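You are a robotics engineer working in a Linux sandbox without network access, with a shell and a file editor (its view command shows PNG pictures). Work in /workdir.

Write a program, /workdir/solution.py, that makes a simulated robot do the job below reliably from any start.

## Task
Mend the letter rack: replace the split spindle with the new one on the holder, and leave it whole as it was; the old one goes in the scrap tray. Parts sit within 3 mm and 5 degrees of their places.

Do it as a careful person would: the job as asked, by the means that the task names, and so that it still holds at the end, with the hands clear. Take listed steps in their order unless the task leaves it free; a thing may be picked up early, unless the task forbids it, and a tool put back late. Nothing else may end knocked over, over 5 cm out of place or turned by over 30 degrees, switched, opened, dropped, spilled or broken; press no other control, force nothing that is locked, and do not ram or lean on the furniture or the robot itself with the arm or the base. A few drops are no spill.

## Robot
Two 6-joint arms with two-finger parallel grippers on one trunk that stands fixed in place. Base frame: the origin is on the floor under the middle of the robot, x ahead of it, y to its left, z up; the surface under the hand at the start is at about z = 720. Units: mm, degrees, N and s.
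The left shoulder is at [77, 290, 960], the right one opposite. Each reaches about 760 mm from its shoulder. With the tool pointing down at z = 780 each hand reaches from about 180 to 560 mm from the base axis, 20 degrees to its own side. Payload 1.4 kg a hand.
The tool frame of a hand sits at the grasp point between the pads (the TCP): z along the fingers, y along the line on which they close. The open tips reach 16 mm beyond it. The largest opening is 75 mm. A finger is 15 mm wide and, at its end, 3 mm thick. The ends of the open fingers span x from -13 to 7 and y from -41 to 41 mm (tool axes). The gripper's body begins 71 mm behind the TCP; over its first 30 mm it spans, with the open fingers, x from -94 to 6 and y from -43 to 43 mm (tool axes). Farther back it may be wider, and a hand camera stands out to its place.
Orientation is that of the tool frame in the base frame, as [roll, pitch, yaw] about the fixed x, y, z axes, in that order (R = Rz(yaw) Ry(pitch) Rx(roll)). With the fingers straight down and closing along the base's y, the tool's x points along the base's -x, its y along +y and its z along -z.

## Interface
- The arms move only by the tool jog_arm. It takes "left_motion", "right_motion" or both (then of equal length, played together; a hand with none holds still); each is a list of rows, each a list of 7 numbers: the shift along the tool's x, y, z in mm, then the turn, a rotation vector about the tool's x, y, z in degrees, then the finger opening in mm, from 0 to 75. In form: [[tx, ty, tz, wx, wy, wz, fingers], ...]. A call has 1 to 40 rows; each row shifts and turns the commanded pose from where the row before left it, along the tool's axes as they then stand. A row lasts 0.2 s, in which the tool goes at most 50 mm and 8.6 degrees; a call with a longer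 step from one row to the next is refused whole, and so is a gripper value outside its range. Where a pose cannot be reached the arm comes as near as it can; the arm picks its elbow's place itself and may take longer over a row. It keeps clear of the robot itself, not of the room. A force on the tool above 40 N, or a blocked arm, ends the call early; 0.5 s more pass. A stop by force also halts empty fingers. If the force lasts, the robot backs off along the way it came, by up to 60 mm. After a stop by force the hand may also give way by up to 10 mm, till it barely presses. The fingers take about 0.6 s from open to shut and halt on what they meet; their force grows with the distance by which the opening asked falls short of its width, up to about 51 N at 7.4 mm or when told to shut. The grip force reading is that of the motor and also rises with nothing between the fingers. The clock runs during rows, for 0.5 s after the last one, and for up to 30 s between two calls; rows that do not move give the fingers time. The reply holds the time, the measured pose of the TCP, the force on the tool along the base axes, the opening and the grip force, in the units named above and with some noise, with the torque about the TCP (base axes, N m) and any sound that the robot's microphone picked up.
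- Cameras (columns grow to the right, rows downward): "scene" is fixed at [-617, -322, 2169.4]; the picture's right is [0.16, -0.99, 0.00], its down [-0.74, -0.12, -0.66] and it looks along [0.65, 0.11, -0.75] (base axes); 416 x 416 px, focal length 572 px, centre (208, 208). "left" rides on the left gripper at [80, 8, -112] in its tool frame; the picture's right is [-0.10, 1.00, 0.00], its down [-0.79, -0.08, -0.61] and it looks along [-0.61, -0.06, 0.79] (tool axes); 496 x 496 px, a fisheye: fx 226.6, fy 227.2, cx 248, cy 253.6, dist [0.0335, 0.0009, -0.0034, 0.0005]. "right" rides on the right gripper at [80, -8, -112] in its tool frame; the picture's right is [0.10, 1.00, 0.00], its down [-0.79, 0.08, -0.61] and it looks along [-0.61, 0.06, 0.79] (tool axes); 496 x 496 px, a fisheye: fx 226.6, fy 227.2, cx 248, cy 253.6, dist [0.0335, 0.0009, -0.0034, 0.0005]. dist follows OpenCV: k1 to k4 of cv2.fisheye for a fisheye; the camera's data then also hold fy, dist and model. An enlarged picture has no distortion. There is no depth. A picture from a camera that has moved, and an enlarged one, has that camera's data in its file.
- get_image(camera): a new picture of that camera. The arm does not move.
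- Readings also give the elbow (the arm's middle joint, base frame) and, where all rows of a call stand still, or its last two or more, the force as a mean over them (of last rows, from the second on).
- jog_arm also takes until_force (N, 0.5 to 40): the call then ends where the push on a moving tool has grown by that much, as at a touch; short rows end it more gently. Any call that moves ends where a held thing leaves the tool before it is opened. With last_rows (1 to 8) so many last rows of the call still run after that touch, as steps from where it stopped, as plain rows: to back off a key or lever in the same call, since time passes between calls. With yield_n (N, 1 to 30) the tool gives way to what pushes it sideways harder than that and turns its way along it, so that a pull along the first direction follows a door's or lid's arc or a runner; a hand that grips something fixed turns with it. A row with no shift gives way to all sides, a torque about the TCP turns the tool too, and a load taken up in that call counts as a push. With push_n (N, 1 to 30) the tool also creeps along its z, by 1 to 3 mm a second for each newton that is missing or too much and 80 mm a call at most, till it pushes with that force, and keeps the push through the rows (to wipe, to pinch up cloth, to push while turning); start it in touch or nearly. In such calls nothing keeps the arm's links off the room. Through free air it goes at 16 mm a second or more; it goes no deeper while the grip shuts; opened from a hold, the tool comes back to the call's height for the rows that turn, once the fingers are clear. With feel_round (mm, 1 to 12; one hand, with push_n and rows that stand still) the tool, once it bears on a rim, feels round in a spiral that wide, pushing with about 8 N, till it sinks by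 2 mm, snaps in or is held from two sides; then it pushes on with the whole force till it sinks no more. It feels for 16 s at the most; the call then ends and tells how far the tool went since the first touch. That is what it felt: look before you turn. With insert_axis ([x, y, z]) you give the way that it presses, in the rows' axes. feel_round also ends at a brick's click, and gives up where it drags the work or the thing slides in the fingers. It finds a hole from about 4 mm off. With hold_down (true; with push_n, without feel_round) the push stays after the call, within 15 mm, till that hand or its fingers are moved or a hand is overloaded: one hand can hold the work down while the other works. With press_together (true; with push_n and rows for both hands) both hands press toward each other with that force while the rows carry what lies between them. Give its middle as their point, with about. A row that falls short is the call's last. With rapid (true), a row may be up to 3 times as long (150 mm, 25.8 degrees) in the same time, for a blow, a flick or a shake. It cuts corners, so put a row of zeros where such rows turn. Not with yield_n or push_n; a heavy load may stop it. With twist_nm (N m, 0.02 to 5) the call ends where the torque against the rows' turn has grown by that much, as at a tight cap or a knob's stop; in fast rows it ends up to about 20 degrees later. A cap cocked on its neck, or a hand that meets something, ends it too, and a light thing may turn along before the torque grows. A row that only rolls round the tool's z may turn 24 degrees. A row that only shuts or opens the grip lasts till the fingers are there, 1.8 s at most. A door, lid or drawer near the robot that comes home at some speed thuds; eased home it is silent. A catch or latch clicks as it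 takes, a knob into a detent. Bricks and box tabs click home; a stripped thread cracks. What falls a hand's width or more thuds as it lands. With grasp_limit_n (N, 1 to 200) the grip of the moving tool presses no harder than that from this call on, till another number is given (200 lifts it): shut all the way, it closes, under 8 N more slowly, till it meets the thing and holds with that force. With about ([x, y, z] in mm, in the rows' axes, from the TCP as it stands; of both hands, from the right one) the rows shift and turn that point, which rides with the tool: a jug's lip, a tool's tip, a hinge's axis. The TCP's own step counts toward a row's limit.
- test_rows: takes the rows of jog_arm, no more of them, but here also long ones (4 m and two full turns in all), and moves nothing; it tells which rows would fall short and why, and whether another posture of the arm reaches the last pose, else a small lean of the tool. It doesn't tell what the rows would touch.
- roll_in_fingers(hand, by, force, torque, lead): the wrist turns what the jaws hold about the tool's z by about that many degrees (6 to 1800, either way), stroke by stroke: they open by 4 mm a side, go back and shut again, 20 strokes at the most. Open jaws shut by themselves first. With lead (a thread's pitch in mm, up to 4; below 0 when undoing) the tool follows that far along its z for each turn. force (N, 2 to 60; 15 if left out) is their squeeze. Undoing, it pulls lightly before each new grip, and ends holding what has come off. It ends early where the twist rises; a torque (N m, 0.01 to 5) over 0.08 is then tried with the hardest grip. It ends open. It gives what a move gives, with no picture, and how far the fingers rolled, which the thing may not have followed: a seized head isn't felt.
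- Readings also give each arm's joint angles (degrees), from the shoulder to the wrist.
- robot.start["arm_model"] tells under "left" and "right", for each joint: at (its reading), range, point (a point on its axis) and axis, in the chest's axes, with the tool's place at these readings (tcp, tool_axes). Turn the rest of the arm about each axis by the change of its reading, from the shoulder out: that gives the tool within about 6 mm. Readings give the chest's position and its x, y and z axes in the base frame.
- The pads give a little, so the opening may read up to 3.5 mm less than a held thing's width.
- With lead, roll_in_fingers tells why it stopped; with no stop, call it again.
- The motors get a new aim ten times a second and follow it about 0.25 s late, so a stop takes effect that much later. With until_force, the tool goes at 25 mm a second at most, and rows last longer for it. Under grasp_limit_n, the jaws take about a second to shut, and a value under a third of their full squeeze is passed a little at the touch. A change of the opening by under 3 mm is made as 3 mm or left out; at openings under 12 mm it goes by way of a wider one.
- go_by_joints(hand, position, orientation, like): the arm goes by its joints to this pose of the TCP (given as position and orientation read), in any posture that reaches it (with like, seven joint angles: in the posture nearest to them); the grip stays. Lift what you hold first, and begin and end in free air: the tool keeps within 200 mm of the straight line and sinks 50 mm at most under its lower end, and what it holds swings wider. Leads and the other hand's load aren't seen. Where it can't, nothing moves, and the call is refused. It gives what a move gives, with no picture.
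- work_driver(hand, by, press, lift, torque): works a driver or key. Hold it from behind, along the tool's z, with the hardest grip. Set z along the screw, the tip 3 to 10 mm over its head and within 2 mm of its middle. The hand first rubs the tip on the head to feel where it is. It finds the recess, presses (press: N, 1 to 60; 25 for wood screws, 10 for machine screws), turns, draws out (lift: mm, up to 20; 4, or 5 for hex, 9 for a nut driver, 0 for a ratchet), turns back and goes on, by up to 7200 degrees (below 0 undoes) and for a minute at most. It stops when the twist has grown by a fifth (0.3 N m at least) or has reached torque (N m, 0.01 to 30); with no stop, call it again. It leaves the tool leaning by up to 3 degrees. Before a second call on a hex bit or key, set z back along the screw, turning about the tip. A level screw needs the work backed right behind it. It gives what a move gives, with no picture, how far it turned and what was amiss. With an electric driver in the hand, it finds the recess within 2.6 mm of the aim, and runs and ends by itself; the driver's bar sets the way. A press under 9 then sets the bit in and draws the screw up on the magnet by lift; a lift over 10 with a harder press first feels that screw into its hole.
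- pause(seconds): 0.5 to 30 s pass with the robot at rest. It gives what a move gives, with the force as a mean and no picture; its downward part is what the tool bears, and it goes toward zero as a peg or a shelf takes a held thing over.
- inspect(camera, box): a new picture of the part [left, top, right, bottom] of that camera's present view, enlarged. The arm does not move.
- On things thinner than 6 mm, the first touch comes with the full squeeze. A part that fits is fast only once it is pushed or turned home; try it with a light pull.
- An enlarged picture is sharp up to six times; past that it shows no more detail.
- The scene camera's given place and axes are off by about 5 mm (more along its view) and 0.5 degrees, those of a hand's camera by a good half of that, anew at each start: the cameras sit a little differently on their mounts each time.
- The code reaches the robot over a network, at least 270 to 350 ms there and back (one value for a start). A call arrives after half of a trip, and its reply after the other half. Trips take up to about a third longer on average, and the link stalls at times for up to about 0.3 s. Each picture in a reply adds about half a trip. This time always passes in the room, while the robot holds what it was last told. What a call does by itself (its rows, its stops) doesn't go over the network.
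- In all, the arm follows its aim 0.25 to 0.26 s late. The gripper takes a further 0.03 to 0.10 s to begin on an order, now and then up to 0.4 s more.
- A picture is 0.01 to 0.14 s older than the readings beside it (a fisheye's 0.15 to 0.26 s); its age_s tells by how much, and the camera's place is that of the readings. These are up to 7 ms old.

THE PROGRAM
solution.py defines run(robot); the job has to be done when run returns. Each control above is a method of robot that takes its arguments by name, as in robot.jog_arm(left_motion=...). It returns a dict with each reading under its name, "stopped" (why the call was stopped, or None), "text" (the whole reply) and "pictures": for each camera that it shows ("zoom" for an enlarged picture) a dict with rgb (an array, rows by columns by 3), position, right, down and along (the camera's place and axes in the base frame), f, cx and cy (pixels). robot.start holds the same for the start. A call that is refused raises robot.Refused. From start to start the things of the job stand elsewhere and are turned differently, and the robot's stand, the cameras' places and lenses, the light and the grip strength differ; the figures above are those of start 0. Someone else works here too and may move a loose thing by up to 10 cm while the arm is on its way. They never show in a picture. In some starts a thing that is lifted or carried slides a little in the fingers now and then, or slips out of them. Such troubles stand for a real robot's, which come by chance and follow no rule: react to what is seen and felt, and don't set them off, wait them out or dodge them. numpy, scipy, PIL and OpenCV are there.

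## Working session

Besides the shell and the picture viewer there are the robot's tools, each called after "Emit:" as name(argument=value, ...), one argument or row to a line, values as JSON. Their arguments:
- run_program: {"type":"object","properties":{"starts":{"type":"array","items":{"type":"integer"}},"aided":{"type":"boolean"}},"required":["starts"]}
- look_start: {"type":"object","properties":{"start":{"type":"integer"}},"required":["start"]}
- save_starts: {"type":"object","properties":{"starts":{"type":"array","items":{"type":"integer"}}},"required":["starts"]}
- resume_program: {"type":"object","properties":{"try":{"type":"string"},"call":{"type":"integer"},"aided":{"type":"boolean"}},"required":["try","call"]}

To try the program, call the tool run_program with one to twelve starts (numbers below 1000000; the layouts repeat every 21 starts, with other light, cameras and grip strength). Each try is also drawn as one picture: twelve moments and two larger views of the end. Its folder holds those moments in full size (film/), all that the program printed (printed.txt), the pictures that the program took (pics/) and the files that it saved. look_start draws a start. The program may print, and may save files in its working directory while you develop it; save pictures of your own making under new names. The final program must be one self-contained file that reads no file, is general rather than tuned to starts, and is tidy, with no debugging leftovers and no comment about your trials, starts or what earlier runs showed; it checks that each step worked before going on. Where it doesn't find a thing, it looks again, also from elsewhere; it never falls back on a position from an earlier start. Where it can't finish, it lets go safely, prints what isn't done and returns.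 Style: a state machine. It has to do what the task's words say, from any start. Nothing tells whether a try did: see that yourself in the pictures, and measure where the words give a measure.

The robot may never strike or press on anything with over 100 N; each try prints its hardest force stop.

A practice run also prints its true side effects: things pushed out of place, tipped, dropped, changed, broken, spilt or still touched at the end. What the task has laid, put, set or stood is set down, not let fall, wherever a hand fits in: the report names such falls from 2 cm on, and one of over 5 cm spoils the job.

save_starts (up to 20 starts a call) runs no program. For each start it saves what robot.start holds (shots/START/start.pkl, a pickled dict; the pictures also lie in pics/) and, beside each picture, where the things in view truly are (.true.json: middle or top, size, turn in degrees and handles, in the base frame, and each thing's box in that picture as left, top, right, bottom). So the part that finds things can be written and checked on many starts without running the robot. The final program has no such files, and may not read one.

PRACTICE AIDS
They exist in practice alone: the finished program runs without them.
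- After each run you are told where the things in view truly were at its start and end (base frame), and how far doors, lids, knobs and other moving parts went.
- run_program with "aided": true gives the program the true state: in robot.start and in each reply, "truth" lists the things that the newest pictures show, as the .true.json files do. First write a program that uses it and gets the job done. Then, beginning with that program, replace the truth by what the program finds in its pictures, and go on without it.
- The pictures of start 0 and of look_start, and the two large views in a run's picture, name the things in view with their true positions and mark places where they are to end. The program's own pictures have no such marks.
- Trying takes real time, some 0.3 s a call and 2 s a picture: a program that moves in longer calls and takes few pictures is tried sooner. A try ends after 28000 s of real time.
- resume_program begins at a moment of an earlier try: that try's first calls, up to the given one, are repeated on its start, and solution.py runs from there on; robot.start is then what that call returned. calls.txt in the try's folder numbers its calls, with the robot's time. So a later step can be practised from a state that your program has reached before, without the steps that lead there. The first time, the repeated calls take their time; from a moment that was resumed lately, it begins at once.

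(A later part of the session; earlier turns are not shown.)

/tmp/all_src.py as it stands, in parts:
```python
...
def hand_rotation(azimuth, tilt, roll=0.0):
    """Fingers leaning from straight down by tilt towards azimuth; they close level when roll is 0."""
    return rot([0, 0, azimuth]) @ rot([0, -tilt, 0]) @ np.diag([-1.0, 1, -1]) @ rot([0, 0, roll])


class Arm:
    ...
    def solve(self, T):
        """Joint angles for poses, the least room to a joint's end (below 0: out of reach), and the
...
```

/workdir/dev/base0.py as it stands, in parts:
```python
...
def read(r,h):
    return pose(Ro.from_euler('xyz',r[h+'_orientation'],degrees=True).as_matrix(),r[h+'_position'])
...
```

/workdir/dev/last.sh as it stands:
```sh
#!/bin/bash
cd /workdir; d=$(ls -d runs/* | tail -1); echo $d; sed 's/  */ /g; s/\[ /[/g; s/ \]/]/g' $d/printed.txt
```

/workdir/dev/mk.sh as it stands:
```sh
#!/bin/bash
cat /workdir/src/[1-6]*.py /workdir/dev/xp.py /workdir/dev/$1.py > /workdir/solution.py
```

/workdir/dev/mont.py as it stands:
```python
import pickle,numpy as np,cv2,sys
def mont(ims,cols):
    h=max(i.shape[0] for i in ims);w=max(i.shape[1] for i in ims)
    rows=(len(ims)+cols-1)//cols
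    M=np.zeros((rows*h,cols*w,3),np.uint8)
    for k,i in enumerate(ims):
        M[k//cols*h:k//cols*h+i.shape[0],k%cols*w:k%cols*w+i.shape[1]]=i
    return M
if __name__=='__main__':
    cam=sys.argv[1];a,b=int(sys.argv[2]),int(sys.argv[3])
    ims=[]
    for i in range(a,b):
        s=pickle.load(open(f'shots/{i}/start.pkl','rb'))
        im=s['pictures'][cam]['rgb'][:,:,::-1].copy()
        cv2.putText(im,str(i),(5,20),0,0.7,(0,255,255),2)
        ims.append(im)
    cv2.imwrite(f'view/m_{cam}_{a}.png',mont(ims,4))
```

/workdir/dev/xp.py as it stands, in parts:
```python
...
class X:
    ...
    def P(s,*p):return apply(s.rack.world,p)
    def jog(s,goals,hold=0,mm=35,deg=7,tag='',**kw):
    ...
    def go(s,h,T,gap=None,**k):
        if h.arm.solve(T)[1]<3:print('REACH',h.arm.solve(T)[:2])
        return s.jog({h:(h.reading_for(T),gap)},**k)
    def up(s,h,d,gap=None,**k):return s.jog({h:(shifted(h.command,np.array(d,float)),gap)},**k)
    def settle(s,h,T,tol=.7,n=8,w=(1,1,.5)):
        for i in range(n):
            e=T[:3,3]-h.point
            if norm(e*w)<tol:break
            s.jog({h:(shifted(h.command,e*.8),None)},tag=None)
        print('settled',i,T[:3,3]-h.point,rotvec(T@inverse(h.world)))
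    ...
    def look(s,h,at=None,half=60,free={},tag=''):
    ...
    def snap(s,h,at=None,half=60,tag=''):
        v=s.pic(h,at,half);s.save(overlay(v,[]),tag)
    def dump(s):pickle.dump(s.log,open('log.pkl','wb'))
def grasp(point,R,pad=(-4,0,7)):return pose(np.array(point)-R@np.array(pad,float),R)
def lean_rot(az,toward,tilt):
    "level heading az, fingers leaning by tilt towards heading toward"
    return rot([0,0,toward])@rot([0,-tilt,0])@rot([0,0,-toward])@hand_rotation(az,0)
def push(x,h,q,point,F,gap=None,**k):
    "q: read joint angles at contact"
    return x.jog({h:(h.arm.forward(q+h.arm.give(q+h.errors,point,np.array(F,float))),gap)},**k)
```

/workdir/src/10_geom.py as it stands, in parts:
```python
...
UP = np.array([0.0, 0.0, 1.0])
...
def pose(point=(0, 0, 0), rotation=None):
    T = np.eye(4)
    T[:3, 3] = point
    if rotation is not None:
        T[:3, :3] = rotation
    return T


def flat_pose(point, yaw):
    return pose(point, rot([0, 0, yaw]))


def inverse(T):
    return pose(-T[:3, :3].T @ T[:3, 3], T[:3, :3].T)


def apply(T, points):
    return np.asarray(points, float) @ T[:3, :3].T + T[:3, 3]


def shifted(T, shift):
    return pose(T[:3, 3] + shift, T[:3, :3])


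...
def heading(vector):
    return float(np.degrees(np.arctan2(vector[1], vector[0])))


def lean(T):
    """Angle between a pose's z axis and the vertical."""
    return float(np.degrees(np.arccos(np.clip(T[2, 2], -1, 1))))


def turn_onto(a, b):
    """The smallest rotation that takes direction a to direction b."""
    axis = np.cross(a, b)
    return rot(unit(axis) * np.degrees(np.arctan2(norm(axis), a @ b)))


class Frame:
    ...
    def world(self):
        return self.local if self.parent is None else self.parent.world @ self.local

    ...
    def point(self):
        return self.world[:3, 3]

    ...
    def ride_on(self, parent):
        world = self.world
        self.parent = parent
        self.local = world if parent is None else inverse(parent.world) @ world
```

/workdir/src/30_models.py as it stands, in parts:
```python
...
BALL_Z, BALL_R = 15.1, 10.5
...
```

```bash
cd /workdir && cat > dev/plot.py <<'EOF'
import numpy as np,cv2
def plot(series,w=740,h=300,title='',xs=None,dots=False,ylim=None):
    im=np.full((h,w,3),255,np.uint8);cols=[(200,0,0),(0,0,220),(0,150,0),(0,0,0),(200,0,200),(0,150,200)]
    lo=min(np.min(s) for s in series);hi=max(np.max(s) for s in series)
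    if ylim:lo,hi=ylim
    hi+=1e-9
    for k,s in enumerate(series):
        x=np.arange(len(s)) if xs is None else xs[k]
        xl,xh=(0,len(s)) if xs is None else (min(np.min(a) for a in xs),max(np.max(a) for a in xs)+1e-9)
        p=np.stack([40+(x-xl)/(xh-xl)*(w-50),h-15-(np.array(s)-lo)/(hi-lo)*(h-30)],1).astype(np.int32)
        if not dots:cv2.polylines(im,[p],False,cols[k%6],1,cv2.LINE_AA)
        for a in p:cv2.circle(im,tuple(map(int,a)),2,cols[k%6],-1)
    if lo<0<hi:y=int(h-15+lo/(hi-lo)*(h-30));cv2.line(im,(40,y),(w,y),(180,180,180))
    cv2.putText(im,'%.2f'%hi,(0,15),0,.4,(0,0,0));cv2.putText(im,'%.2f'%lo,(0,h-8),0,.4,(0,0,0));cv2.putText(im,title,(60,15),0,.5,(0,0,0))
    return im
EOF
cat > dev/t_fr.py <<'EOF'
from lib import *
from plot import plot
rec=pickle.load(open('/workdir/runs/010_start13/rec.pkl','rb'))
ims=[]
for j in range(6):
  for n in ('right','left'):
    r=[a for a in rec if a[0]==n];c=np.array([a[1] for a in r]);q=np.array([a[2] for a in r]);o=np.array([a[3] for a in r])
    ims.append(plot([c[:,j]-c[0,j],q[:,j]-c[0,j]],title=f'{n} {j}',h=230,w=900))
cv2.imwrite('/workdir/view/a.png',mont(ims,2))
EOF
cd dev && python3 t_fr.py
```

```text
(no output)
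```

View /workdir/view/a.png

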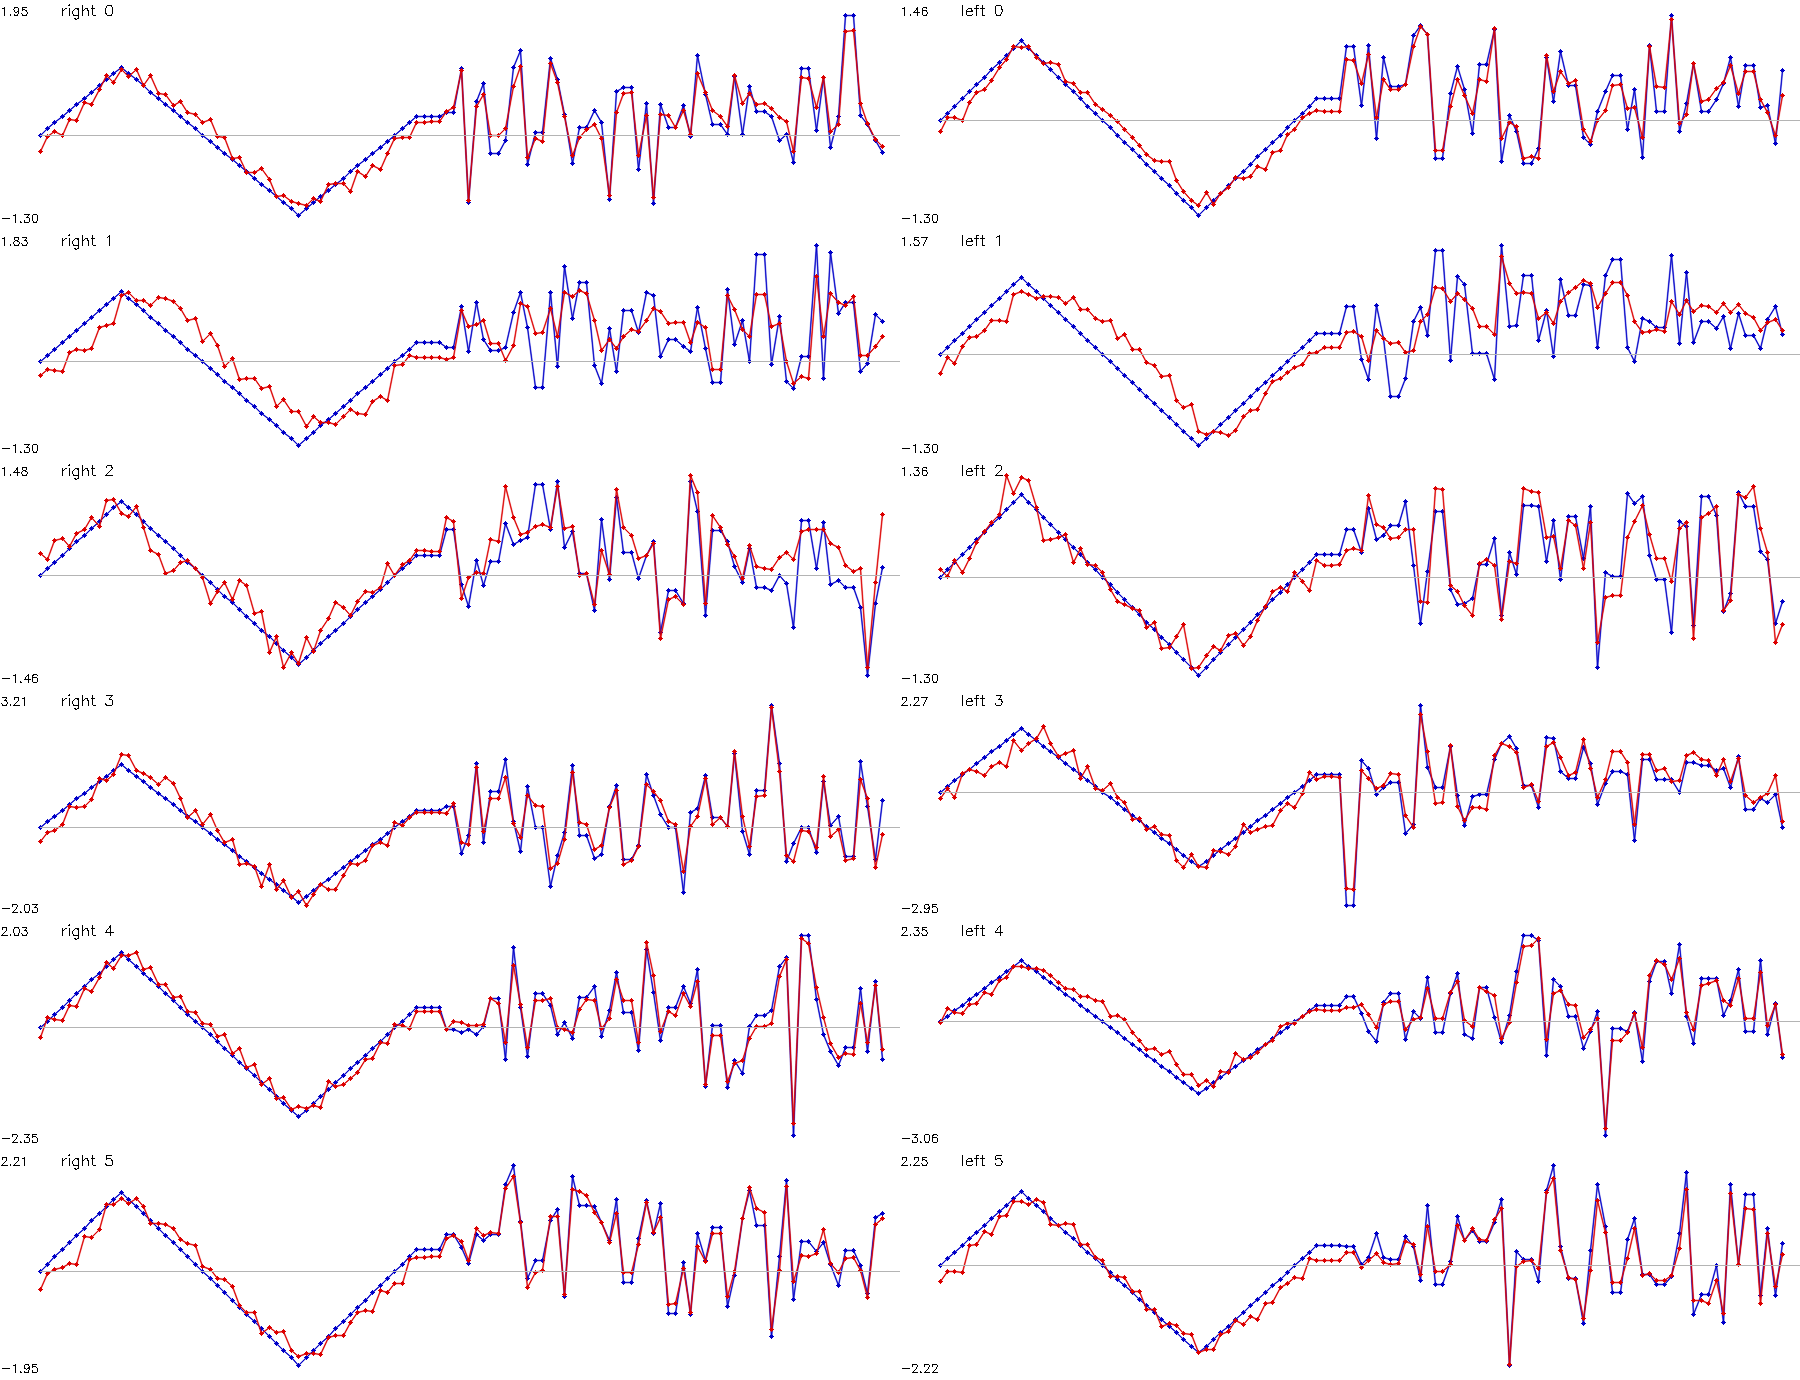

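```bash
cd /workdir && cat > dev/e6.py <<'EOF'
def run(robot):
    x=X(robot);R,L=x.R,x.L
    np.set_printoptions(precision=2)
    for h,T in ((R,pose([420,-150,900],hand_rotation(15,10))),):
        def test(tag,d,n=16,**k):
            x.go(h,shifted(T,[0,0,15]),0,tag=None);x.go(h,T,0,tag=None);E=[];P=[]
            for i in range(n):
                x.up(h,[0,0,-d],tag=None,**k);E.append(h.read[:3,3]-h.command[:3,3]);P.append(h.read[:3,3])
            E=np.array(E);print(tag,d,'mean',E.mean(0),'sd',E.std(0),'diff sd',np.diff(E,axis=0).std(0)/1.41,'t',x.last['clock'])
        for d in (0.002,0.02,0.1,0.3,1,3):test('plain',d)
        test('hold',1,hold=2)
        test('rows',2,mm=.4)
        test('rows',2,mm=.1,n=10)
        test('until',1,until_force=20)
        test('until',3,until_force=20)
        test('yield',1,yield_n=5)
        test('rapid',1,rapid=True)
EOF
dev/mk.sh e6
```

```text
(no output)
```

Emit:
run_program(
  starts=[13],
  aided=true,
)

```text
start 13: the program ran to its end; ended at 301 s after 228 calls; force stops 0; side effects: none; picture: runs/011_start13/film.png
truly, at the start (base frame, mm): letter rack middle [455.0, 9.0, 772.0], turned -85.0 degrees; spindle middle [424.0, 43.0, 768.0], turned -85.0 degrees; spindle middle [622.0, -148.0, 772.0], turned -22.0 degrees; spindle middle [430.0, -30.0, 768.0], turned -85.0 degrees; top rail middle [427.0, 6.0, 804.0], turned -85.0 degrees; ball finial middle [421.0, 80.0, 823.0], turned -85.0 degrees; ball finial middle [434.0, -67.0, 823.0], turned -85.0 degrees; split spindle middle [427.0, 6.0, 768.0], turned -85.0 degrees; tray top [318.0, 205.0, 724.0], turned -45.0 degrees; scrap tray middle [318.0, 205.0, 731.0], turned -45.0 degrees; letter rack leaflet middle [581.0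, 289.0, 853.0], turned -29.0 degrees; holder middle [622.0, -148.0, 731.0], turned -22.0 degrees
truly, at the end (base frame, mm): letter rack middle [455.0, 9.0, 772.0], turned -85.0 degrees; spindle middle [424.0, 43.0, 768.0], turned -85.0 degrees; spindle middle [622.0, -148.0, 772.0], turned -22.0 degrees; spindle middle [430.0, -30.0, 768.0], turned -85.0 degrees; top rail middle [427.0, 6.0, 804.0], turned -85.0 degrees; ball finial middle [421.0, 80.0, 823.0], turned -85.0 degrees; ball finial middle [434.0, -67.0, 823.0], turned -85.0 degrees; split spindle middle [427.0, 6.0, 768.0], turned -85.0 degrees; tray top [318.0, 205.0, 724.0], turned -45.0 degrees; scrap tray middle [318.0, 205.0, 731.0], turned -45.0 degrees; holder middle [622.0, -148.0, 731.0], turned -22.0 degrees; letter rack leaflet middle [581.0, 289.0, 853.0], turned -29.0 degrees
plain 0.002 mean [ 0.57 -0.79  0.98] sd [0.08 0.09 0.14] diff sd [0.02 0.03 0.03] t 19.7
plain 0.02 mean [ 1.34 -0.37  1.87] sd [0.12 0.06 0.07] diff sd [0.03 0.02 0.04] t 38.8
plain 0.1 mean [-0.53 -0.89  0.19] sd [0.12 0.25 0.48] diff sd [0.12 0.2  0.04] t 57.9
plain 0.3 mean [ 0.24 -0.65  1.66] sd [0.47 0.41 0.71] diff sd [0.29 0.27 0.34] t 77.0
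plain 1 mean [-0.16 -0.68  1.93] sd [0.3  0.33 0.55] diff sd [0.31 0.34 0.44] t 96.0
plain 3 mean [ 0.19 -0.27  1.66] sd [0.33 0.55 0.57] diff sd [0.32 0.54 0.5 ] t 115.2
hold 1 mean [ 0.09 -0.81  0.71] sd [0.42 0.29 0.66] diff sd [0.31 0.26 0.58] t 141.2
rows 2 mean [-1.34 -0.98  0.55] sd [0.57 0.32 0.63] diff sd [0.32 0.37 0.6 ] t 173.1
rows 2 mean [-0.99 -0.71 -0.07] sd [0.98 0.39 0.48] diff sd [0.3  0.42 0.33] t 224.0
until 1 mean [ 0.85 -0.5  -0.02] sd [0.42 0.21 0.43] diff sd [0.25 0.16 0.39] t 243.6
until 3 mean [ 0.95 -0.08 -0.41] sd [0.4  0.37 0.57] diff sd [0.41 0.26 0.42] t 262.7
yield 1 mean [ 0.27 -0.52 -1.2 ] sd [0.23 0.48 0.53] diff sd [0.18 0.53 0.47] t 281.9
rapid 1 mean [-0.12 -0.83 -1.79] sd [0.73 0.41 0.71] diff sd [0.52 0.31 0.49] t 300.8
```

```bash
cd /workdir
cat > dev/e7.py <<'EOF'
def descend(x,h,body,goal,top,bottom,tag,step=2.5,free=0):
    "lower held body (or hand) onto goal() with xy feedback; heights relative to the goal"
    z=top;lag0=None
    while z>bottom:
        z-=step
        e=goal()[:3,3]-body.point
        d=np.r_[e[:2]*(.7 if -e[2]>free else 0),-step]
        r=x.jog({h:(shifted(h.command,d),None)},tag=None)
        print('  ',tag,'off',body.point-goal()[:3,3],'lag',h.read[:3,3]-h.command[:3,3],'F',h.force,'gap',h.gap)
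        if (h.read-h.command)[2,3]>8:break
def truth(x,*names):
    r=x.r.get_image(camera='scene')
    for t in r['truth']:
        if t['name'] in names:print('   TRUE',t['name'],apply(inverse(x.rack0),t['centre']),t['tilt'],t['yaw'])
def carry(x,h,body,T,**k):
    x.go(h,T@inverse(body.world)@h.world,**k)
def upright(body,p):
    return pose(p,turn_onto(body.world[:3,2],UP)@body.world[:3,:3])
def pull(x,Hh,Ph,sg,name,park):
    fin=x.B[name];tw=-85 if sg>0 else 95
    A=lambda z=0:grasp(x.P(22*sg,0,90+z),lean_rot(0,tw,30),(1,0,16))
    G=lambda z=0:grasp(x.P(74*sg,0,105.6+z),lean_rot(10*sg,tw+180,8))
    x.go(Ph,shifted(G(70),[0,-80*sg,0]),40)
    x.go(Hh,A(60),0);x.look(Hh)
    x.go(Hh,A(12));x.look(Hh,x.P(22*sg,0,90));x.settle(Hh,A(6),n=3)
    x.go(Ph,shifted(G(50),[0,-20*sg,0]),40);x.look(Ph)
    x.go(Ph,G(0),mm=15);x.look(Ph,x.P(74*sg,0,100));x.settle(Ph,G(0))
    x.go(Hh,A(-4),mm=5,hold=2,tag='touch');qL=Hh.arm.solve(Hh.read)[0]
    push(x,Hh,qL,x.P(22*sg,0,90),[0,0,-18],hold=2,mm=8,deg=2,tag='press')
    x.up(Ph,[0,0,0],0,hold=3,tag='shut');qR=Ph.arm.solve(Ph.read)[0];z0=Ph.point[2];fin.ride_on(Ph)
    for F in range(4,16,1):
        r=push(x,Ph,qR,x.P(74*sg,0,105),[0,0,F],hold=1,mm=8,deg=2,tag='pull%d'%F)
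        if Ph.point[2]>z0+12 or r['stopped']:break
    x.go(Hh,A(10),mm=8,deg=2);x.go(Hh,shifted(A(70),[0,100*sg,0]))
    x.go(Ph,G(45))
    carry(x,Ph,fin,upright(fin,[*park,770]))
    x.look(Ph,fin.point,free={fin:[2,2,2,5,5,0]},tag='held');print('in hand',apply(inverse(Ph.world),apply(fin.world,[0,0,BALL_Z])),lean(fin.world))
    carry(x,Ph,fin,upright(fin,[*park,730]))
    descend(x,Ph,fin,lambda:pose([*park,720]),10,-10,'park',free=3)
    x.up(Ph,[0,0,0],40,hold=3);fin.ride_on(None);fin.local=pose([*fin.point[:2],720])
    x.up(Ph,[0,0,40]);x.look(Ph,fin.point,free={fin:[2,2,0,0,0,0]},tag='parked')
    x.up(Ph,[0,0,100])
def run(robot):
    x=X(robot);R,L=x.R,x.L;x.rack0=x.rack.world
    pull(x,L,R,1,'fin1',(400,-170))
    pull(x,R,L,-1,'fin-1',(470,150))
    x.go(L,pose([330,220,950],hand_rotation(0,0)))
    rail=x.B['rail']
    G=lambda z=0:grasp(x.P(0,0,80+z),hand_rotation(x.yaw+180,0),(1,0,16))
    x.go(R,G(60),40);x.look(R)
    x.go(R,G(10));x.look(R,x.P(0,0,90),90);x.settle(R,G(0))
    x.up(R,[0,0,0],0,hold=3,tag='shut');rail.ride_on(R)
    for i in range(8):x.up(R,[0,0,5],tag='lift')
    x.look(R,x.P(74,0,100),70,free={rail:[2,1,2,3,3,3]},tag='rail up')
    x.snap(R,x.P(37,0,90),50);x.snap(R,x.P(74,0,95),42)
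    truth(x,'top rail','spindle','split spindle','letter rack')
    x.up(R,[0,0,20])
    Pk=flat_pose([300,-170,720],x.yaw)
    carry(x,R,rail,shifted(Pk,[0,0,130]));carry(x,R,rail,shifted(Pk,[0,0,10]))
    descend(x,R,rail,lambda:Pk,10,-10,'park',free=3)
    x.up(R,[0,0,0],40,hold=3);rail.ride_on(None);rail.local=flat_pose([*rail.point[:2],720],heading(rail.world[:3,0]))
    x.up(R,[0,0,40]);x.look(R,rail.point,110,free={rail:[2,2,0,0,0,2]},tag='parked');x.snap(R,apply(rail.world,[37,0,12]),50)
    x.up(R,[0,0,120])
    sp=x.B['sp0']
    G=lambda z=0:grasp(x.P(0,0,69+z),hand_rotation(5,45),(-2,0,8))
    x.go(L,G(80),30);x.look(L);x.go(L,G(10));x.look(L,x.P(0,0,50),70);x.settle(L,G(0))
    x.up(L,[0,0,0],0,hold=3,tag='shut');sp.ride_on(L)
    for i in range(8):x.up(L,[0,0,4],tag='lift')
    x.look(L,x.P(0,0,30),70,free={sp:[2,2,2,3,3,0]},tag='split up');x.snap(L,x.P(0,0,18),42)
    truth(x,'top rail','spindle','split spindle','letter rack')
    x.dump()
EOF
dev/mk.sh e7
```

```text
(no output)
```

Emit:
run_program(
  starts=[13],
  aided=true,
)

```text
start 13: the program ran to its end; ended at 198 s after 157 calls; force stops 0; side effects: lr rail on the floor; picture: runs/012_start13/film.png
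truly, at the start (base frame, mm): letter rack middle [455.0, 9.0, 772.0], turned -85.0 degrees; spindle middle [424.0, 43.0, 768.0], turned -85.0 degrees; spindle middle [622.0, -148.0, 772.0], turned -22.0 degrees; spindle middle [430.0, -30.0, 768.0], turned -85.0 degrees; top rail middle [427.0, 6.0, 804.0], turned -85.0 degrees; ball finial middle [421.0, 80.0, 823.0], turned -85.0 degrees; ball finial middle [434.0, -67.0, 823.0], turned -85.0 degrees; split spindle middle [427.0, 6.0, 768.0], turned -85.0 degrees; tray top [318.0, 205.0, 724.0], turned -45.0 degrees; scrap tray middle [318.0, 205.0, 731.0], turned -45.0 degrees; letter rack leaflet middle [581.0, 289.0, 853.0], turned -29.0 degrees; holder middle [622.0, -148.0, 731.0], turned -22.0 degrees
truly, at the end (base frame, mm): letter rack middle [455.0, 8.0, 772.0], turned -85.0 degrees; spindle middle [424.0, 43.0, 768.0], turned -85.0 degrees; spindle middle [622.0, -148.0, 772.0], turned -22.0 degrees; spindle middle [430.0, -31.0, 768.0], turned -85.0 degrees; top rail middle [343.0, -139.0, 6.0], turned -14.0 degrees; ball finial middle [469.0, 150.0, 733.0], turned -86.0 degrees; ball finial middle [402.0, -169.0, 733.0], turned -85.0 degrees; split spindle middle [427.0, 6.0, 768.0], turned -85.0 degrees; tray top [318.0, 205.0, 724.0], turned -45.0 degrees; scrap tray middle [318.0, 205.0, 731.0], turned -45.0 degrees; holder middle [622.0, -148.0, 731.0], turned -22.0 degrees; letter rack leaflet middle [581.0, 289.0, 853.0], turned -29.0 degrees
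nd out of reach, approached as far as the arm can: row 1 (row 1: the arm would meet the other arm; short by 32.0 mm and 0.0 degrees)']
['left hand out of reach, approached as far as the arm can: row 1 (row 1: the arm would meet the other arm; short by 33.0 mm and 0.0 degrees)']
['left hand out of reach, approached as far as the arm can: row 1 (row 1: the arm would meet the other arm; short by 32.0 mm and 0.0 degrees)']
['left hand out of reach, approached as far as the arm can: row 1 (row 1: the arm would meet the other arm; short by 31.0 mm and 0.0 degrees)']
['left hand out of reach, approached as far as the arm can: row 1 (row 1: the arm would meet the other arm; short by 30.0 mm and 0.0 degrees)']
['left hand out of reach, approached as far as the arm can: row 1 (row 1: the arm would meet the other arm; short by 31.0 mm and 0.0 degrees)']
['left hand out of reach, approached as far as the arm can: row 1 (row 1: the arm would meet the other arm; short by 33.0 mm and 0.0 degrees)']
['left hand out of reach, approached as far as the arm can: row 1 (row 1: the arm would meet the other arm; short by 32.0 mm and 0.0 degrees)']
settled 7 [  3.3  -8.9 -78.9] [-0.6 -1.4  0.5]
shut l t186 at [ -9.2  -8.9 152.7] lag [-23.7  67.5 574.6] 1.5 F [-0.2  0.8  0.8] gap 0.0 35.2 
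lift l t187 at [ -9.6  -9.1 152.8] lag [-24.   67.9 570.7] 1.7 F [-0.3  0.3 -0.9] gap 0.0 35.2 
lift l t188 at [ -9.7  -8.9 155. ] lag [-23.8  68.  568.9] 2.0 F [ 0.4  1.7 -0.7] gap 0.0 34.7 
lift l t189 at [-10.   -9.7 155. ] lag [-24.6  68.2 564.9] 2.1 F [ 0.3  0.5 -0.6] gap 0.0 35.7 
lift l t190 at [ -9.7  -9.4 160.6] lag [-24.3  68.  566.5] 1.9 F [ 0.2  0.1 -0.7] gap 0.0 34.7 
lift l t191 at [ -9.9  -9.1 164. ] lag [-24.   68.2 565.9] 1.9 F [ 0.5  0.2 -0.1] gap 0.0 35.1 
lift l t192 at [-10.3 -10.3 166.4] lag [-25.3  68.5 564.3] 2.2 F [ 0.3  0.4 -1.1] gap 0.0 35.1 
lift l t193 at [ -9.9  -9.8 172.4] lag [-24.7  68.1 566.3] 2.1 F [ 0.5 -0.9 -1.8] gap 0.0 35.1 
lift l t194 at [ -9.   -9.3 177.2] lag [-24.2  67.3 567.1] 1.9 F [-0.3  0.8 -0.2] gap 0.0 35.1 
look split up l [-0.2  0.7 -0.5] [ 1.  -0.   0.2 -0.1  3.1  2. ] rack [427.2   4.8] -85.3 rack 0.9 rail 0.0 sp-1 0.9 sp0 0.3 sp1 0.9 fin-1 0.6 fin1 0.7 holder 1.0 new 0.8 tray 0.8
   TRUE letter rack [ 0.4 28.1 52. ] 0 -85.0
   TRUE spindle [-37.1   0.2  48. ] 0 -85.0
   TRUE spindle [170.4 180.8  52. ] 0 -22.0
   TRUE spindle [37.1 -0.2 48. ] 0 -85.0
   TRUE top rail [ 137.1  -96.3 -714. ] 0 -14.0
   TRUE split spindle [-0.  0. 48.] 0 -85.0
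```

```bash
cd /workdir && dev/last.sh | cut -c1-220 | grep -v "^\['left hand out" | head -120
```

```text
runs/012_start13
 r t2 at [156.7 -11.9 182.4] lag [-0.7 -1.9 -0.1] 0.5 F [-4. -1.1 -0.4] gap 39.9 0.0 
 l t4 at [13.2 -0.2 164.5] lag [-1.3 0.5 0.6] 0.5 F [-5.2 1.3 -0.4] gap 0.0 39.4 
look l [-0.6 -0.2 -2.3] [0.9 -0.2 -0. 0.4 3.3 2.4] rack [427. 6.1] -85.0 rack 1.0 rail 0.9 sp-1 1.0 sp0 0.8 sp1 0.8 fin-1 1.0 fin1 0.8 holder 1.0 new 0.7 tray 0.8
 l t6 at [15.9 2.5 116.6] lag [1.6 -1.9 0.6] 0.5 F [-0.3 0.6 1.2] gap 0.0 39.5 
look l [-0.2 0.3 -0.1] [0.9 -0.2 0. 0.5 3.3 2.4] rack [426.8 6.] -85.1 rack 0.7 rail 0.9 sp-1 0.8 sp0 0.9 sp1 0.8 fin-1 1.0 fin1 0.9 holder 0.9 new 1.0 tray 0.0
settled 2 [1.1 -0.5 0.3] [-0.6 -0.1 -0.4]
 r t12 at [97.9 -8.1 163.6] lag [-2. -2.9 1.1] 0.1 F [-3.5 -1.3 0.4] gap 39.9 0.1 
look r [-1.1 -5.9 1.8] [-1.4 0.2 -0.3 1.2 -2.5 -2.5] rack [426.8 5.7] -85.1 rack 0.9 rail 0.9 sp-1 0.8 sp0 0.6 sp1 0.9 fin-1 0.9 fin1 1.0 holder 0.7 new 0.0 tray 0.9
 r t15 at [75.9 -2.6 114.4] lag [1.5 -0.6 1.9] 0.5 F [-0.8 -1.3 0.4] gap 39.9 0.1 
look r [0.3 -1.6 -0.8] [-1.6 0.5 -0.6 1.6 -2.6 -2.4] rack [426.3 5.1] -85.4 rack 0.6 rail 0.9 sp-1 0.8 sp0 0.9 sp1 0.9 fin-1 0.9 fin1 1.0 holder 0.6 new 0.0 tray 0.9
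settled 3 [-0.1 -0.2 -0.6] [-0.2 -0.6 0.]
touch l t22 at [15.8 2.1 107.2] lag [1.3 -1.8 7.2] 0.5 F [1. 0.4 1.9] gap 0.0 39.4 
press l t26 at [12.9 1.7 102.7] lag [30.7 -43.2 68.4] 14.6 F [0.1 -0.8 17.8] gap 0.0 39.3 
shut r t27 at [75.7 -3.5 113.] lag [0.2 -1.3 -0.2] 0.2 F [-0.4 -0.5 -0.1] gap 19.8 50.9 
pull4 r t29 at [75.8 -3.3 113.7] lag [-1.3 -3.9 -11.3] 1.4 F [0.6 -0.2 -3.9] gap 19.8 51.1 
pull5 r t30 at [75.5 -3.5 113.9] lag [-1.9 -4.5 -14.] 1.8 F [0.1 0.1 -5.4] gap 19.8 51.1 
pull6 r t31 at [76. -3.5 114.1] lag [-2.2 -5.8 -16.8] 2.2 F [-1. -1.1 -5.5] gap 19.8 51.3 
pull7 r t33 at [76.1 -3.2 114.3] lag [-2.2 -6.8 -19.6] 2.5 F [-0.1 0. -7.5] gap 19.8 50.8 
pull8 r t34 at [72.2 1.1 129.5] lag [1.4 -3.3 -7.3] 1.0 F [1. 0.6 0.] gap 19.8 51.3 ['heard: pop']
 l t37 at [14.7 0.4 110.9] lag [-0.6 -0.9 -3.1] 0.2 F [-0.5 -0.6 0.2] gap 0.0 39.5 
 l t39 at [-84.7 8.9 171.5] lag [0. -1.2 -2.5] 0.5 F [1.1 -1.3 -1.] gap 0.0 39.7 
 r t40 at [76.4 -3.2 154.1] lag [0.9 -1.1 -3.4] 0.4 F [4.2 2.7 -0.7] gap 19.8 51.2 
 r t42 at [175.1 -43.9 70.] lag [0.1 -1.2 -2.5] 0.3 F [3.4 1.7 -0.6] gap 19.8 50.8 
look held r [-0.2 1. 0.5] [-1.4 0.4 -0.6 1.6 -2.4 -2.4] rack [426.4 4.8] -85.3 rack 0.9 rail 0.9 sp-1 0.6 sp0 0.7 sp1 0.9 fin-1 0.6 fin1 0.9 holder 0.0 new 0.0 tray 0.8
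in hand [-3.8 0.1 7.7] 0.8943397235564552
 r t45 at [173.7 -43.6 33.3] lag [0.6 -0.1 0.6] 0.3 F [-2.2 -0.8 1.4] gap 19.8 51.0 
 park off [1. 0.3 8.8] lag [1.4 0.3 1.3] F [1.2 0.1 0.8] gap 19.8
 park off [0.9 0.2 6.9] lag [1.9 0.4 1.9] F [0.3 0.4 1.1] gap 19.8
 park off [-1. -0.1 3.7] lag [0.7 0.2 1.2] F [-0.1 0. 0.] gap 19.8
 park off [-0.7 -0.6 1.2] lag [0.3 -0.4 1.2] F [0.1 -0.3 0.5] gap 19.8
 park off [-0.6 -0.4 -0.8] lag [0.4 -0.2 1.7] F [-0.1 0. 0.7] gap 19.8
 park off [-0.3 -0.3 -0.8] lag [0.7 -0. 4.2] F [1.4 0.2 1.3] gap 19.8
 park off [-0.5 -0.3 -1.3] lag [0.5 -0.1 6.2] F [-1.6 -0.5 3.5] gap 19.8
 park off [-0.3 -0.2 -1.7] lag [0.7 -0. 8.3] F [-2. -0.4 4.4] gap 19.8
 r t55 at [173.2 -42.1 19.2] lag [3.1 0.9 6.6] 0.8 F [-0.8 0. 4.8] gap 39.5 0.1 
 r t56 at [175.3 -47.2 48.5] lag [-1.9 -1.8 -4.4] 0.6 F [-1.4 -0.9 -1.1] gap 39.9 0.1 
look parked r [2.4 1.7 0.4] [-1.3 0.5 -1. 1.5 -2.4 -2.4] rack [426.9 5.5] -85.1 rack 1.0 rail 0.7 sp-1 0.6 sp0 0.7 sp1 0.9 fin-1 0.6 fin1 1.0 holder 0.0 new 0.0 tray 0.8
 r t60 at [171.2 -46.2 148.4] lag [-2. 1.4 -5.5] 0.6 F [0.2 -1.1 -1.2] gap 39.9 0.1 
 l t61 at [-155.1 1. 178.9] lag [-1.9 -1. -3.6] 0.7 F [-2.8 0.9 -0.5] gap 39.9 0.0 
 r t64 at [-11.4 -0.8 162.8] lag [-1.4 -2.8 -1.] 0.4 F [-3.1 -1.7 -0.8] gap 0.0 39.6 
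look r [-0.5 -3.7 -1.8] [-1.6 0.6 -0.7 1.8 -2.5 -2.8] rack [427. 5.8] -85.1 rack 1.0 rail 1.0 sp-1 0.9 sp0 0.9 sp1 0.8 fin-1 1.0 fin1 0.7 holder 1.0 new 0.9 tray 0.9
 r t66 at [-12.8 0.5 115.3] lag [-0.3 -1.3 -0.5] 0.3 F [4.8 1.4 -0.2] gap 0.0 39.4 
look r [-0.6 -0.6 -2.1] [-1.6 0.8 -0.7 1.8 -2.5 -2.8] rack [427.6 5.7] -85.1 rack 0.7 rail 1.0 sp-1 0.9 sp0 0.8 sp1 0.7 fin-1 0.9 fin1 0.0 holder 1.0 new 0.9 tray 0.9
settled 2 [-0.7 -0.8 -1.3] [0.1 0. 0.2]
 l t72 at [-97.7 -3.5 162.3] lag [-1.5 1.4 -0.1] 0.3 F [-2.4 1.2 0.] gap 39.9 0.0 
look l [1.1 -0.2 0.3] [0.6 -0.3 0.2 0.1 2.7 2.2] rack [426.6 6.2] -85.0 rack 0.8 rail 0.8 sp-1 0.8 sp0 0.8 sp1 0.6 fin-1 0.9 fin1 1.0 holder 0.0 new 0.0 tray 0.9
 l t75 at [-76.3 -2.3 115.4] lag [1.5 0.2 3.] 0.6 F [-0.2 -0.2 0.9] gap 39.9 0.1 
look l [0.7 0.6 -0.1] [0.6 -0.3 0. 0.2 3. 2.2] rack [426.9 6.5] -85.2 rack 0.8 rail 0.8 sp-1 1.0 sp0 0.6 sp1 0.8 fin-1 1.0 fin1 0.9 holder 0.0 new 0.0 tray 0.9
settled 1 [-0.1 -0.1 -0.3] [0.3 0.2 0.]
touch r t79 at [-14. 2.2 104.] lag [1.3 0.1 4.3] 0.5 F [0.3 -0.5 1.] gap 0.0 39.4 
press r t83 at [-10.9 2.1 99.2] lag [21.4 42.9 69.5] 14.0 F [-0.9 -0.6 16.7] gap 0.0 39.3 
shut l t85 at [-76.2 -4.1 112.3] lag [0.9 0.2 2.3] 0.5 F [0.2 0. -0.5] gap 19.4 50.7 
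pull4 l t86 at [-76.4 -3.7 112.8] lag [-2.3 3.8 -10.6] 1.3 F [0.6 -0.3 -4.3] gap 19.4 51.1 
pull5 l t87 at [-76. -4.2 112.8] lag [-3.5 4.3 -13.4] 1.8 F [-0.7 -0.7 -6.2] gap 19.4 50.6 
pull6 l t89 at [-76.4 -4. 113.] lag [-3.9 5.6 -16.] 2.1 F [0. 0.3 -6.7] gap 19.4 51.2 
pull7 l t90 at [-75.9 -4.1 113.2] lag [-4.6 6. -18.6] 2.3 F [0.9 -0.9 -6.1] gap 19.4 50.4 
pull8 l t91 at [-74.8 -2.6 120.8] lag [-3.5 5.9 -13.8] 2.4 F [1.2 -0.1 -0.7] gap 19.4 51.2 ['heard: pop']
pull9 l t92 at [-69.3 0.7 133.4] lag [-0.2 1.7 -4.] 0.7 F [3.3 -1.6 0.3] gap 19.4 50.7 
 r t96 at [-11.7 0.8 109.5] lag [0.1 -2.4 -4.4] 0.6 F [-3.7 -2.5 -0.3] gap 0.0 39.5 
 r t98 at [85.6 -6.6 168.6] lag [0.9 0.1 -5.2] 0.6 F [-0.2 0.3 -0.5] gap 0.0 39.1 
 l t99 at [-77.5 -4.3 153.4] lag [-0.6 1.3 -4.] 0.3 F [-4.5 2.9 -1.3] gap 19.4 51.0 
 l t101 at [-142.1 49. 71.2] lag [-2. 0.1 -0.7] 0.3 F [-2.8 0.5 0.4] gap 19.4 51.2 
look held l [-0.8 -1.4 0.9] [0.8 -0.4 0. 0.4 3. 2.5] rack [426.9 6.1] -85.0 rack 0.7 rail 0.8 sp-1 0.9 sp0 0.8 sp1 0.6 fin-1 0.9 fin1 0.7 holder 0.8 new 0.5 tray 0.9
in hand [-4.7 0.2 7.] 1.5147057198697398
 l t104 at [-142.2 50.7 33.] lag [-0.2 0.2 0.9] 0.5 F [1.7 0.5 0.1] gap 19.4 51.2 
 park off [0.8 0.4 9.9] lag [0.5 0.4 2.2] F [-1.1 -0.6 0.3] gap 19.4
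 park off [1.7 -0.5 7.7] lag [1.8 -0.2 2.5] F [-0.1 0.1 0.3] gap 19.4
 park off [0.9 0.2 5.4] lag [2.2 0.2 2.7] F [0.6 0.7 1.] gap 19.4
 park off [-0.3 0.3 2.7] lag [1.6 0.4 2.5] F [0.5 0.4 0.7] gap 19.4
 park off [-1.2 0.2 -0.1] lag [0.7 0.3 2.2] F [-2.5 1.2 1.2] gap 19.4
 park off [-0.4 1. 0.2] lag [1.5 1.1 5.] F [1.5 1.7 2.9] gap 19.4
 park off [-0.9 0.2 -0.2] lag [1. 0.3 7.1] F [-3. 1.6 3.3] gap 19.4
 park off [-1. 0. -0.3] lag [0.9 0.1 9.5] F [-2.2 0.8 3.8] gap 19.4
 l t114 at [-138. 49.2 21.9] lag [0.8 -3.6 10.] 0.7 F [-0.9 0.1 4.3] gap 40.3 0.0 
 l t116 at [-139.9 44.5 47.6] lag [-3.9 -2.3 -4.3] 0.9 F [0.1 -0.3 -2.4] gap 40.3 0.0 
look parked l [0.7 -0.6 -0.1] [0.8 -0.3 -0.1 0.3 2.9 2.4] rack [426.7 6.1] -85.1 rack 0.6 rail 0.5 sp-1 0.6 sp0 0.6 sp1 0.2 fin-1 0.2 fin1 0.8 holder 1.0 new 0.6 tray 0.9
 l t119 at [-139.8 46.6 145.9] lag [-1.8 -1.7 -6.] 0.8 F [-3. 0.3 -1.6] gap 40.3 0.0 
 l t121 at [-219.7 -77.2 228.5] lag [1.3 -1.6 -1.5] 0.4 F [1.6 0.1 -0.5] gap 40.3 0.0 
 r t125 at [-0.3 -2. 149.8] lag [-1.7 -1. -6.3] 1.0 F [-2.2 -2.7 -0.1] gap 39.9 0.0 
look r [-0.1 1.8 1.6] [-1.5 0.7 -0.8 1.7 -2.5 -2.4] rack [427. 5.] -85.2 rack 1.0 rail 1.0 sp-1 1.0 sp0 0.4 sp1 1.0 fin-1 0.0 fin1 0.4 holder 0.6 new 0.0 tray 0.9
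 r t127 at [-0.1 -1.4 103.7] lag [-1.2 -1.1 -2.4] 0.6 F [-4.5 -2.5 -0.1] gap 39.9 0.1 
look r [-0.2 2.2 0.2] [-1.3 0.7 -0.9 1.5 -2.5 -2.3] rack [427.3 5.3] -85.4 rack 1.0 rail 1.0 sp-1 1.0 sp0 1.0 sp1 1.0 fin-1 0.0 fin1 0.9 holder 0.0 new 0.0 tray 1.0
settled 5 [0.1 0.6 -0.3] [-0. -0.1 -0.1]
shut r t136 at [-1.3 1.2 96.7] lag [-0.9 1.2 -1.2] 0.1 F [1.1 1.9 1.1] gap 19.4 51.1 
lift r t137 at [-1.7 -0.4 97.7] lag [-2.5 1.4 -5.3] 0.4 F [-3.9 -4.3 -2.2] gap 19.4 50.5 
lift r t139 at [-0.6 0.4 100.3] lag [-1.6 0.4 -7.7] 0.3 F [-0.4 0.4 -0.2] gap 19.4 51.6 
lift r t140 at [-1.1 -0.3 105.7] lag [-2.3 0.9 -7.3] 0.4 F [-3.4 -3.5 -1.2] gap 19.4 51.0 
lift r t141 at [-0.8 -0.1 110.2] lag [-2.1 0.6 -7.8] 0.5 F [-1.8 -2.7 -0.8] gap 19.4 50.9 
lift r t142 at [-0.9 -1. 117.3] lag [-3. 0.6 -5.7] 0.6 F [-3.9 -4.6 0.1] gap 19.4 50.9 
lift r t143 at [-0. -0.3 122.1] lag [-2.2 -0.2 -5.9] 0.5 F [0.5 -0.3 -0.9] gap 19.4 51.0 
lift r t144 at [1. -1.3 125.2] lag [-3. -1.3 -7.8] 0.8 F [0. -0.5 -1.1] gap 19.4 51.3 
lift r t145 at [-1.1 1. 134.7] lag [-0.9 1. -3.3] 0.3 F [-0.9 -0.4 -1.7] gap 19.4 50.6 
look rail up r [-0.5 -0.1 -0.8] [-1.3 0.8 -1. 1.6 -2.5 -2.2] rack [427.3 5.1] -85.4 rack 1.0 rail 0.9 sp-1 0.0 sp0 0.0 sp1 0.0 fin-1 0.7 fin1 0.7 holder 0.9 new 0.0 tray 0.5
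 TRUE letter rack [0.4 28.1 52.] 0 -85.0
 TRUE spindle [-37.1 0.2 48.] 0 -85.0
 TRUE spindle [170.4 180.8 52.] 0 -22.0
 TRUE spindle [37.1 -0.2 48.] 0 -85.0
 TRUE top rail [0.1 1. 122.] 0 -85.0
 TRUE split spindle [-0. 0. 48.] 0 -85.0
 r t149 at [0.2 -0. 157.4] lag [-1.3 -0.3 0.2] 0.3 F [1.8 2. 0.] gap 19.4 51.0 
 r t152 at [161.5 -141.9 145.9] lag [-1. 1.5 -2.6] 0.7 F [2.4 2. 0.] gap 19.4 51.3 
 r t154 at [162.1 -143.2 27.5] lag [-2.2 0.7 -1.1] 0.3 F [0. -0.7 1.5] gap 19.4 50.9 
 park off [-2.8 -1.6 5.3] lag [-4.2 -1.1 -2.2] F [-1.2 1. 0.5] gap 19.4
 park off [0.3 0. 3.4] lag [-3. -0.5 -1.6] F [-1.1 0.1 0.4] gap 19.4
 park off [0.6 1. 0.8] lag [-2.6 0.5 -1.6] F [-0.9 -1.5 1.1] gap 19.4
 park off [1.6 0.4 -1.] lag [-1.5 -0.1 -0.9] F [-0.9 -0.8 1.2] gap 19.4
 park off [1.8 0.8 -2.8] lag [-1.4 0.3 -0.2] F [0.2 -0.4 1.1] gap 19.4
 park off [2.1 0.5 -2.9] lag [-1.1 -0. 2.2] F [-1.2 -0.1 4.2] gap 19.4
 park off [1.8 1. -3.1] lag [-1.4 0.5 4.5] F [-0.6 -0.6 6.6] gap 19.4
 park off [1.7 0.8 -3.4] lag [-1.5 0.3 6.7] F [-2.1 -1. 8.4] gap 19.4
 r t164 at [162.3 -139.1 9.2] lag [-1.4 0.5 0.9] 0.3 F [-0.6 0.4 1.1] gap 40.3 0.2 ['heard: thud']
 r t165 at [163.7 -139.8 45.7] lag [-2.1 -1. -3.1] 0.5 F [0.1 0.4 -1.4] gap 40.3 0.2 
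look parked r [0. -1.9 0.7] [-1.6 0.6 -0.8 1.7 -2.4 -2.3] rack [427.8 5.7] -85.2 rack 0.8 rail 0.0 sp-1 0.8 sp0 0.4 sp1 0.9 fin-1 0.8 fin1 0.7 holder 0.0 new 0.0 tray 0.0
 r t169 at [165.1 -140.9 167.5] lag [-1.9 -0.2 -3.1] 0.6 F [-1.2 -0.2 -0.5] gap 40.3 0.1 
 l t171 at [-8.9 -9.7 155.9] lag [-3.6 8.3 2.8] 1.4 F [-1.4 1.4 0.2] gap 30.4 0.0 ['left hand out of reach, approached as far as the arm can: row 7 (row 7: the arm would meet the other arm; short by 4.0 mm and 1.0 degree
look l [-0.6 0.9 -2.2] [0.8 -0. -0.2 0.5 2.8 2.] rack [427.7 4.6] -85.1 rack 0.9 rail 0.0 sp-1 0.8 sp0 0.9 sp1 0.8 fin-1 0.8 fin1 0.6 holder 1.0 new 0.8 tray 0.8
 l t174 at [-10.6 -8.8 152.7] lag [-2.7 10. 69.4] 1.9 F [-1.9 2.7 0.2] gap 30.4 0.2 ['left hand out of reach, approached as far as the arm can: row 1 (row 1: the arm would meet the other arm; short by 34.0 mm and 0.0 deg
look l [-0.1 -1.1 -0.7] [1. 0.1 -0.1 0.1 3. 1.9] rack [427.5 4.4] -85.2 rack 0.9 rail 0.0 sp-1 0.9 sp0 0.7 sp1 0.9 fin-1 0.5 fin1 0.5 holder 0.9 new 0.8 tray 0.6
settled 7 [3.3 -8.9 -78.9] [-0.6 -1.4 0.5]
```

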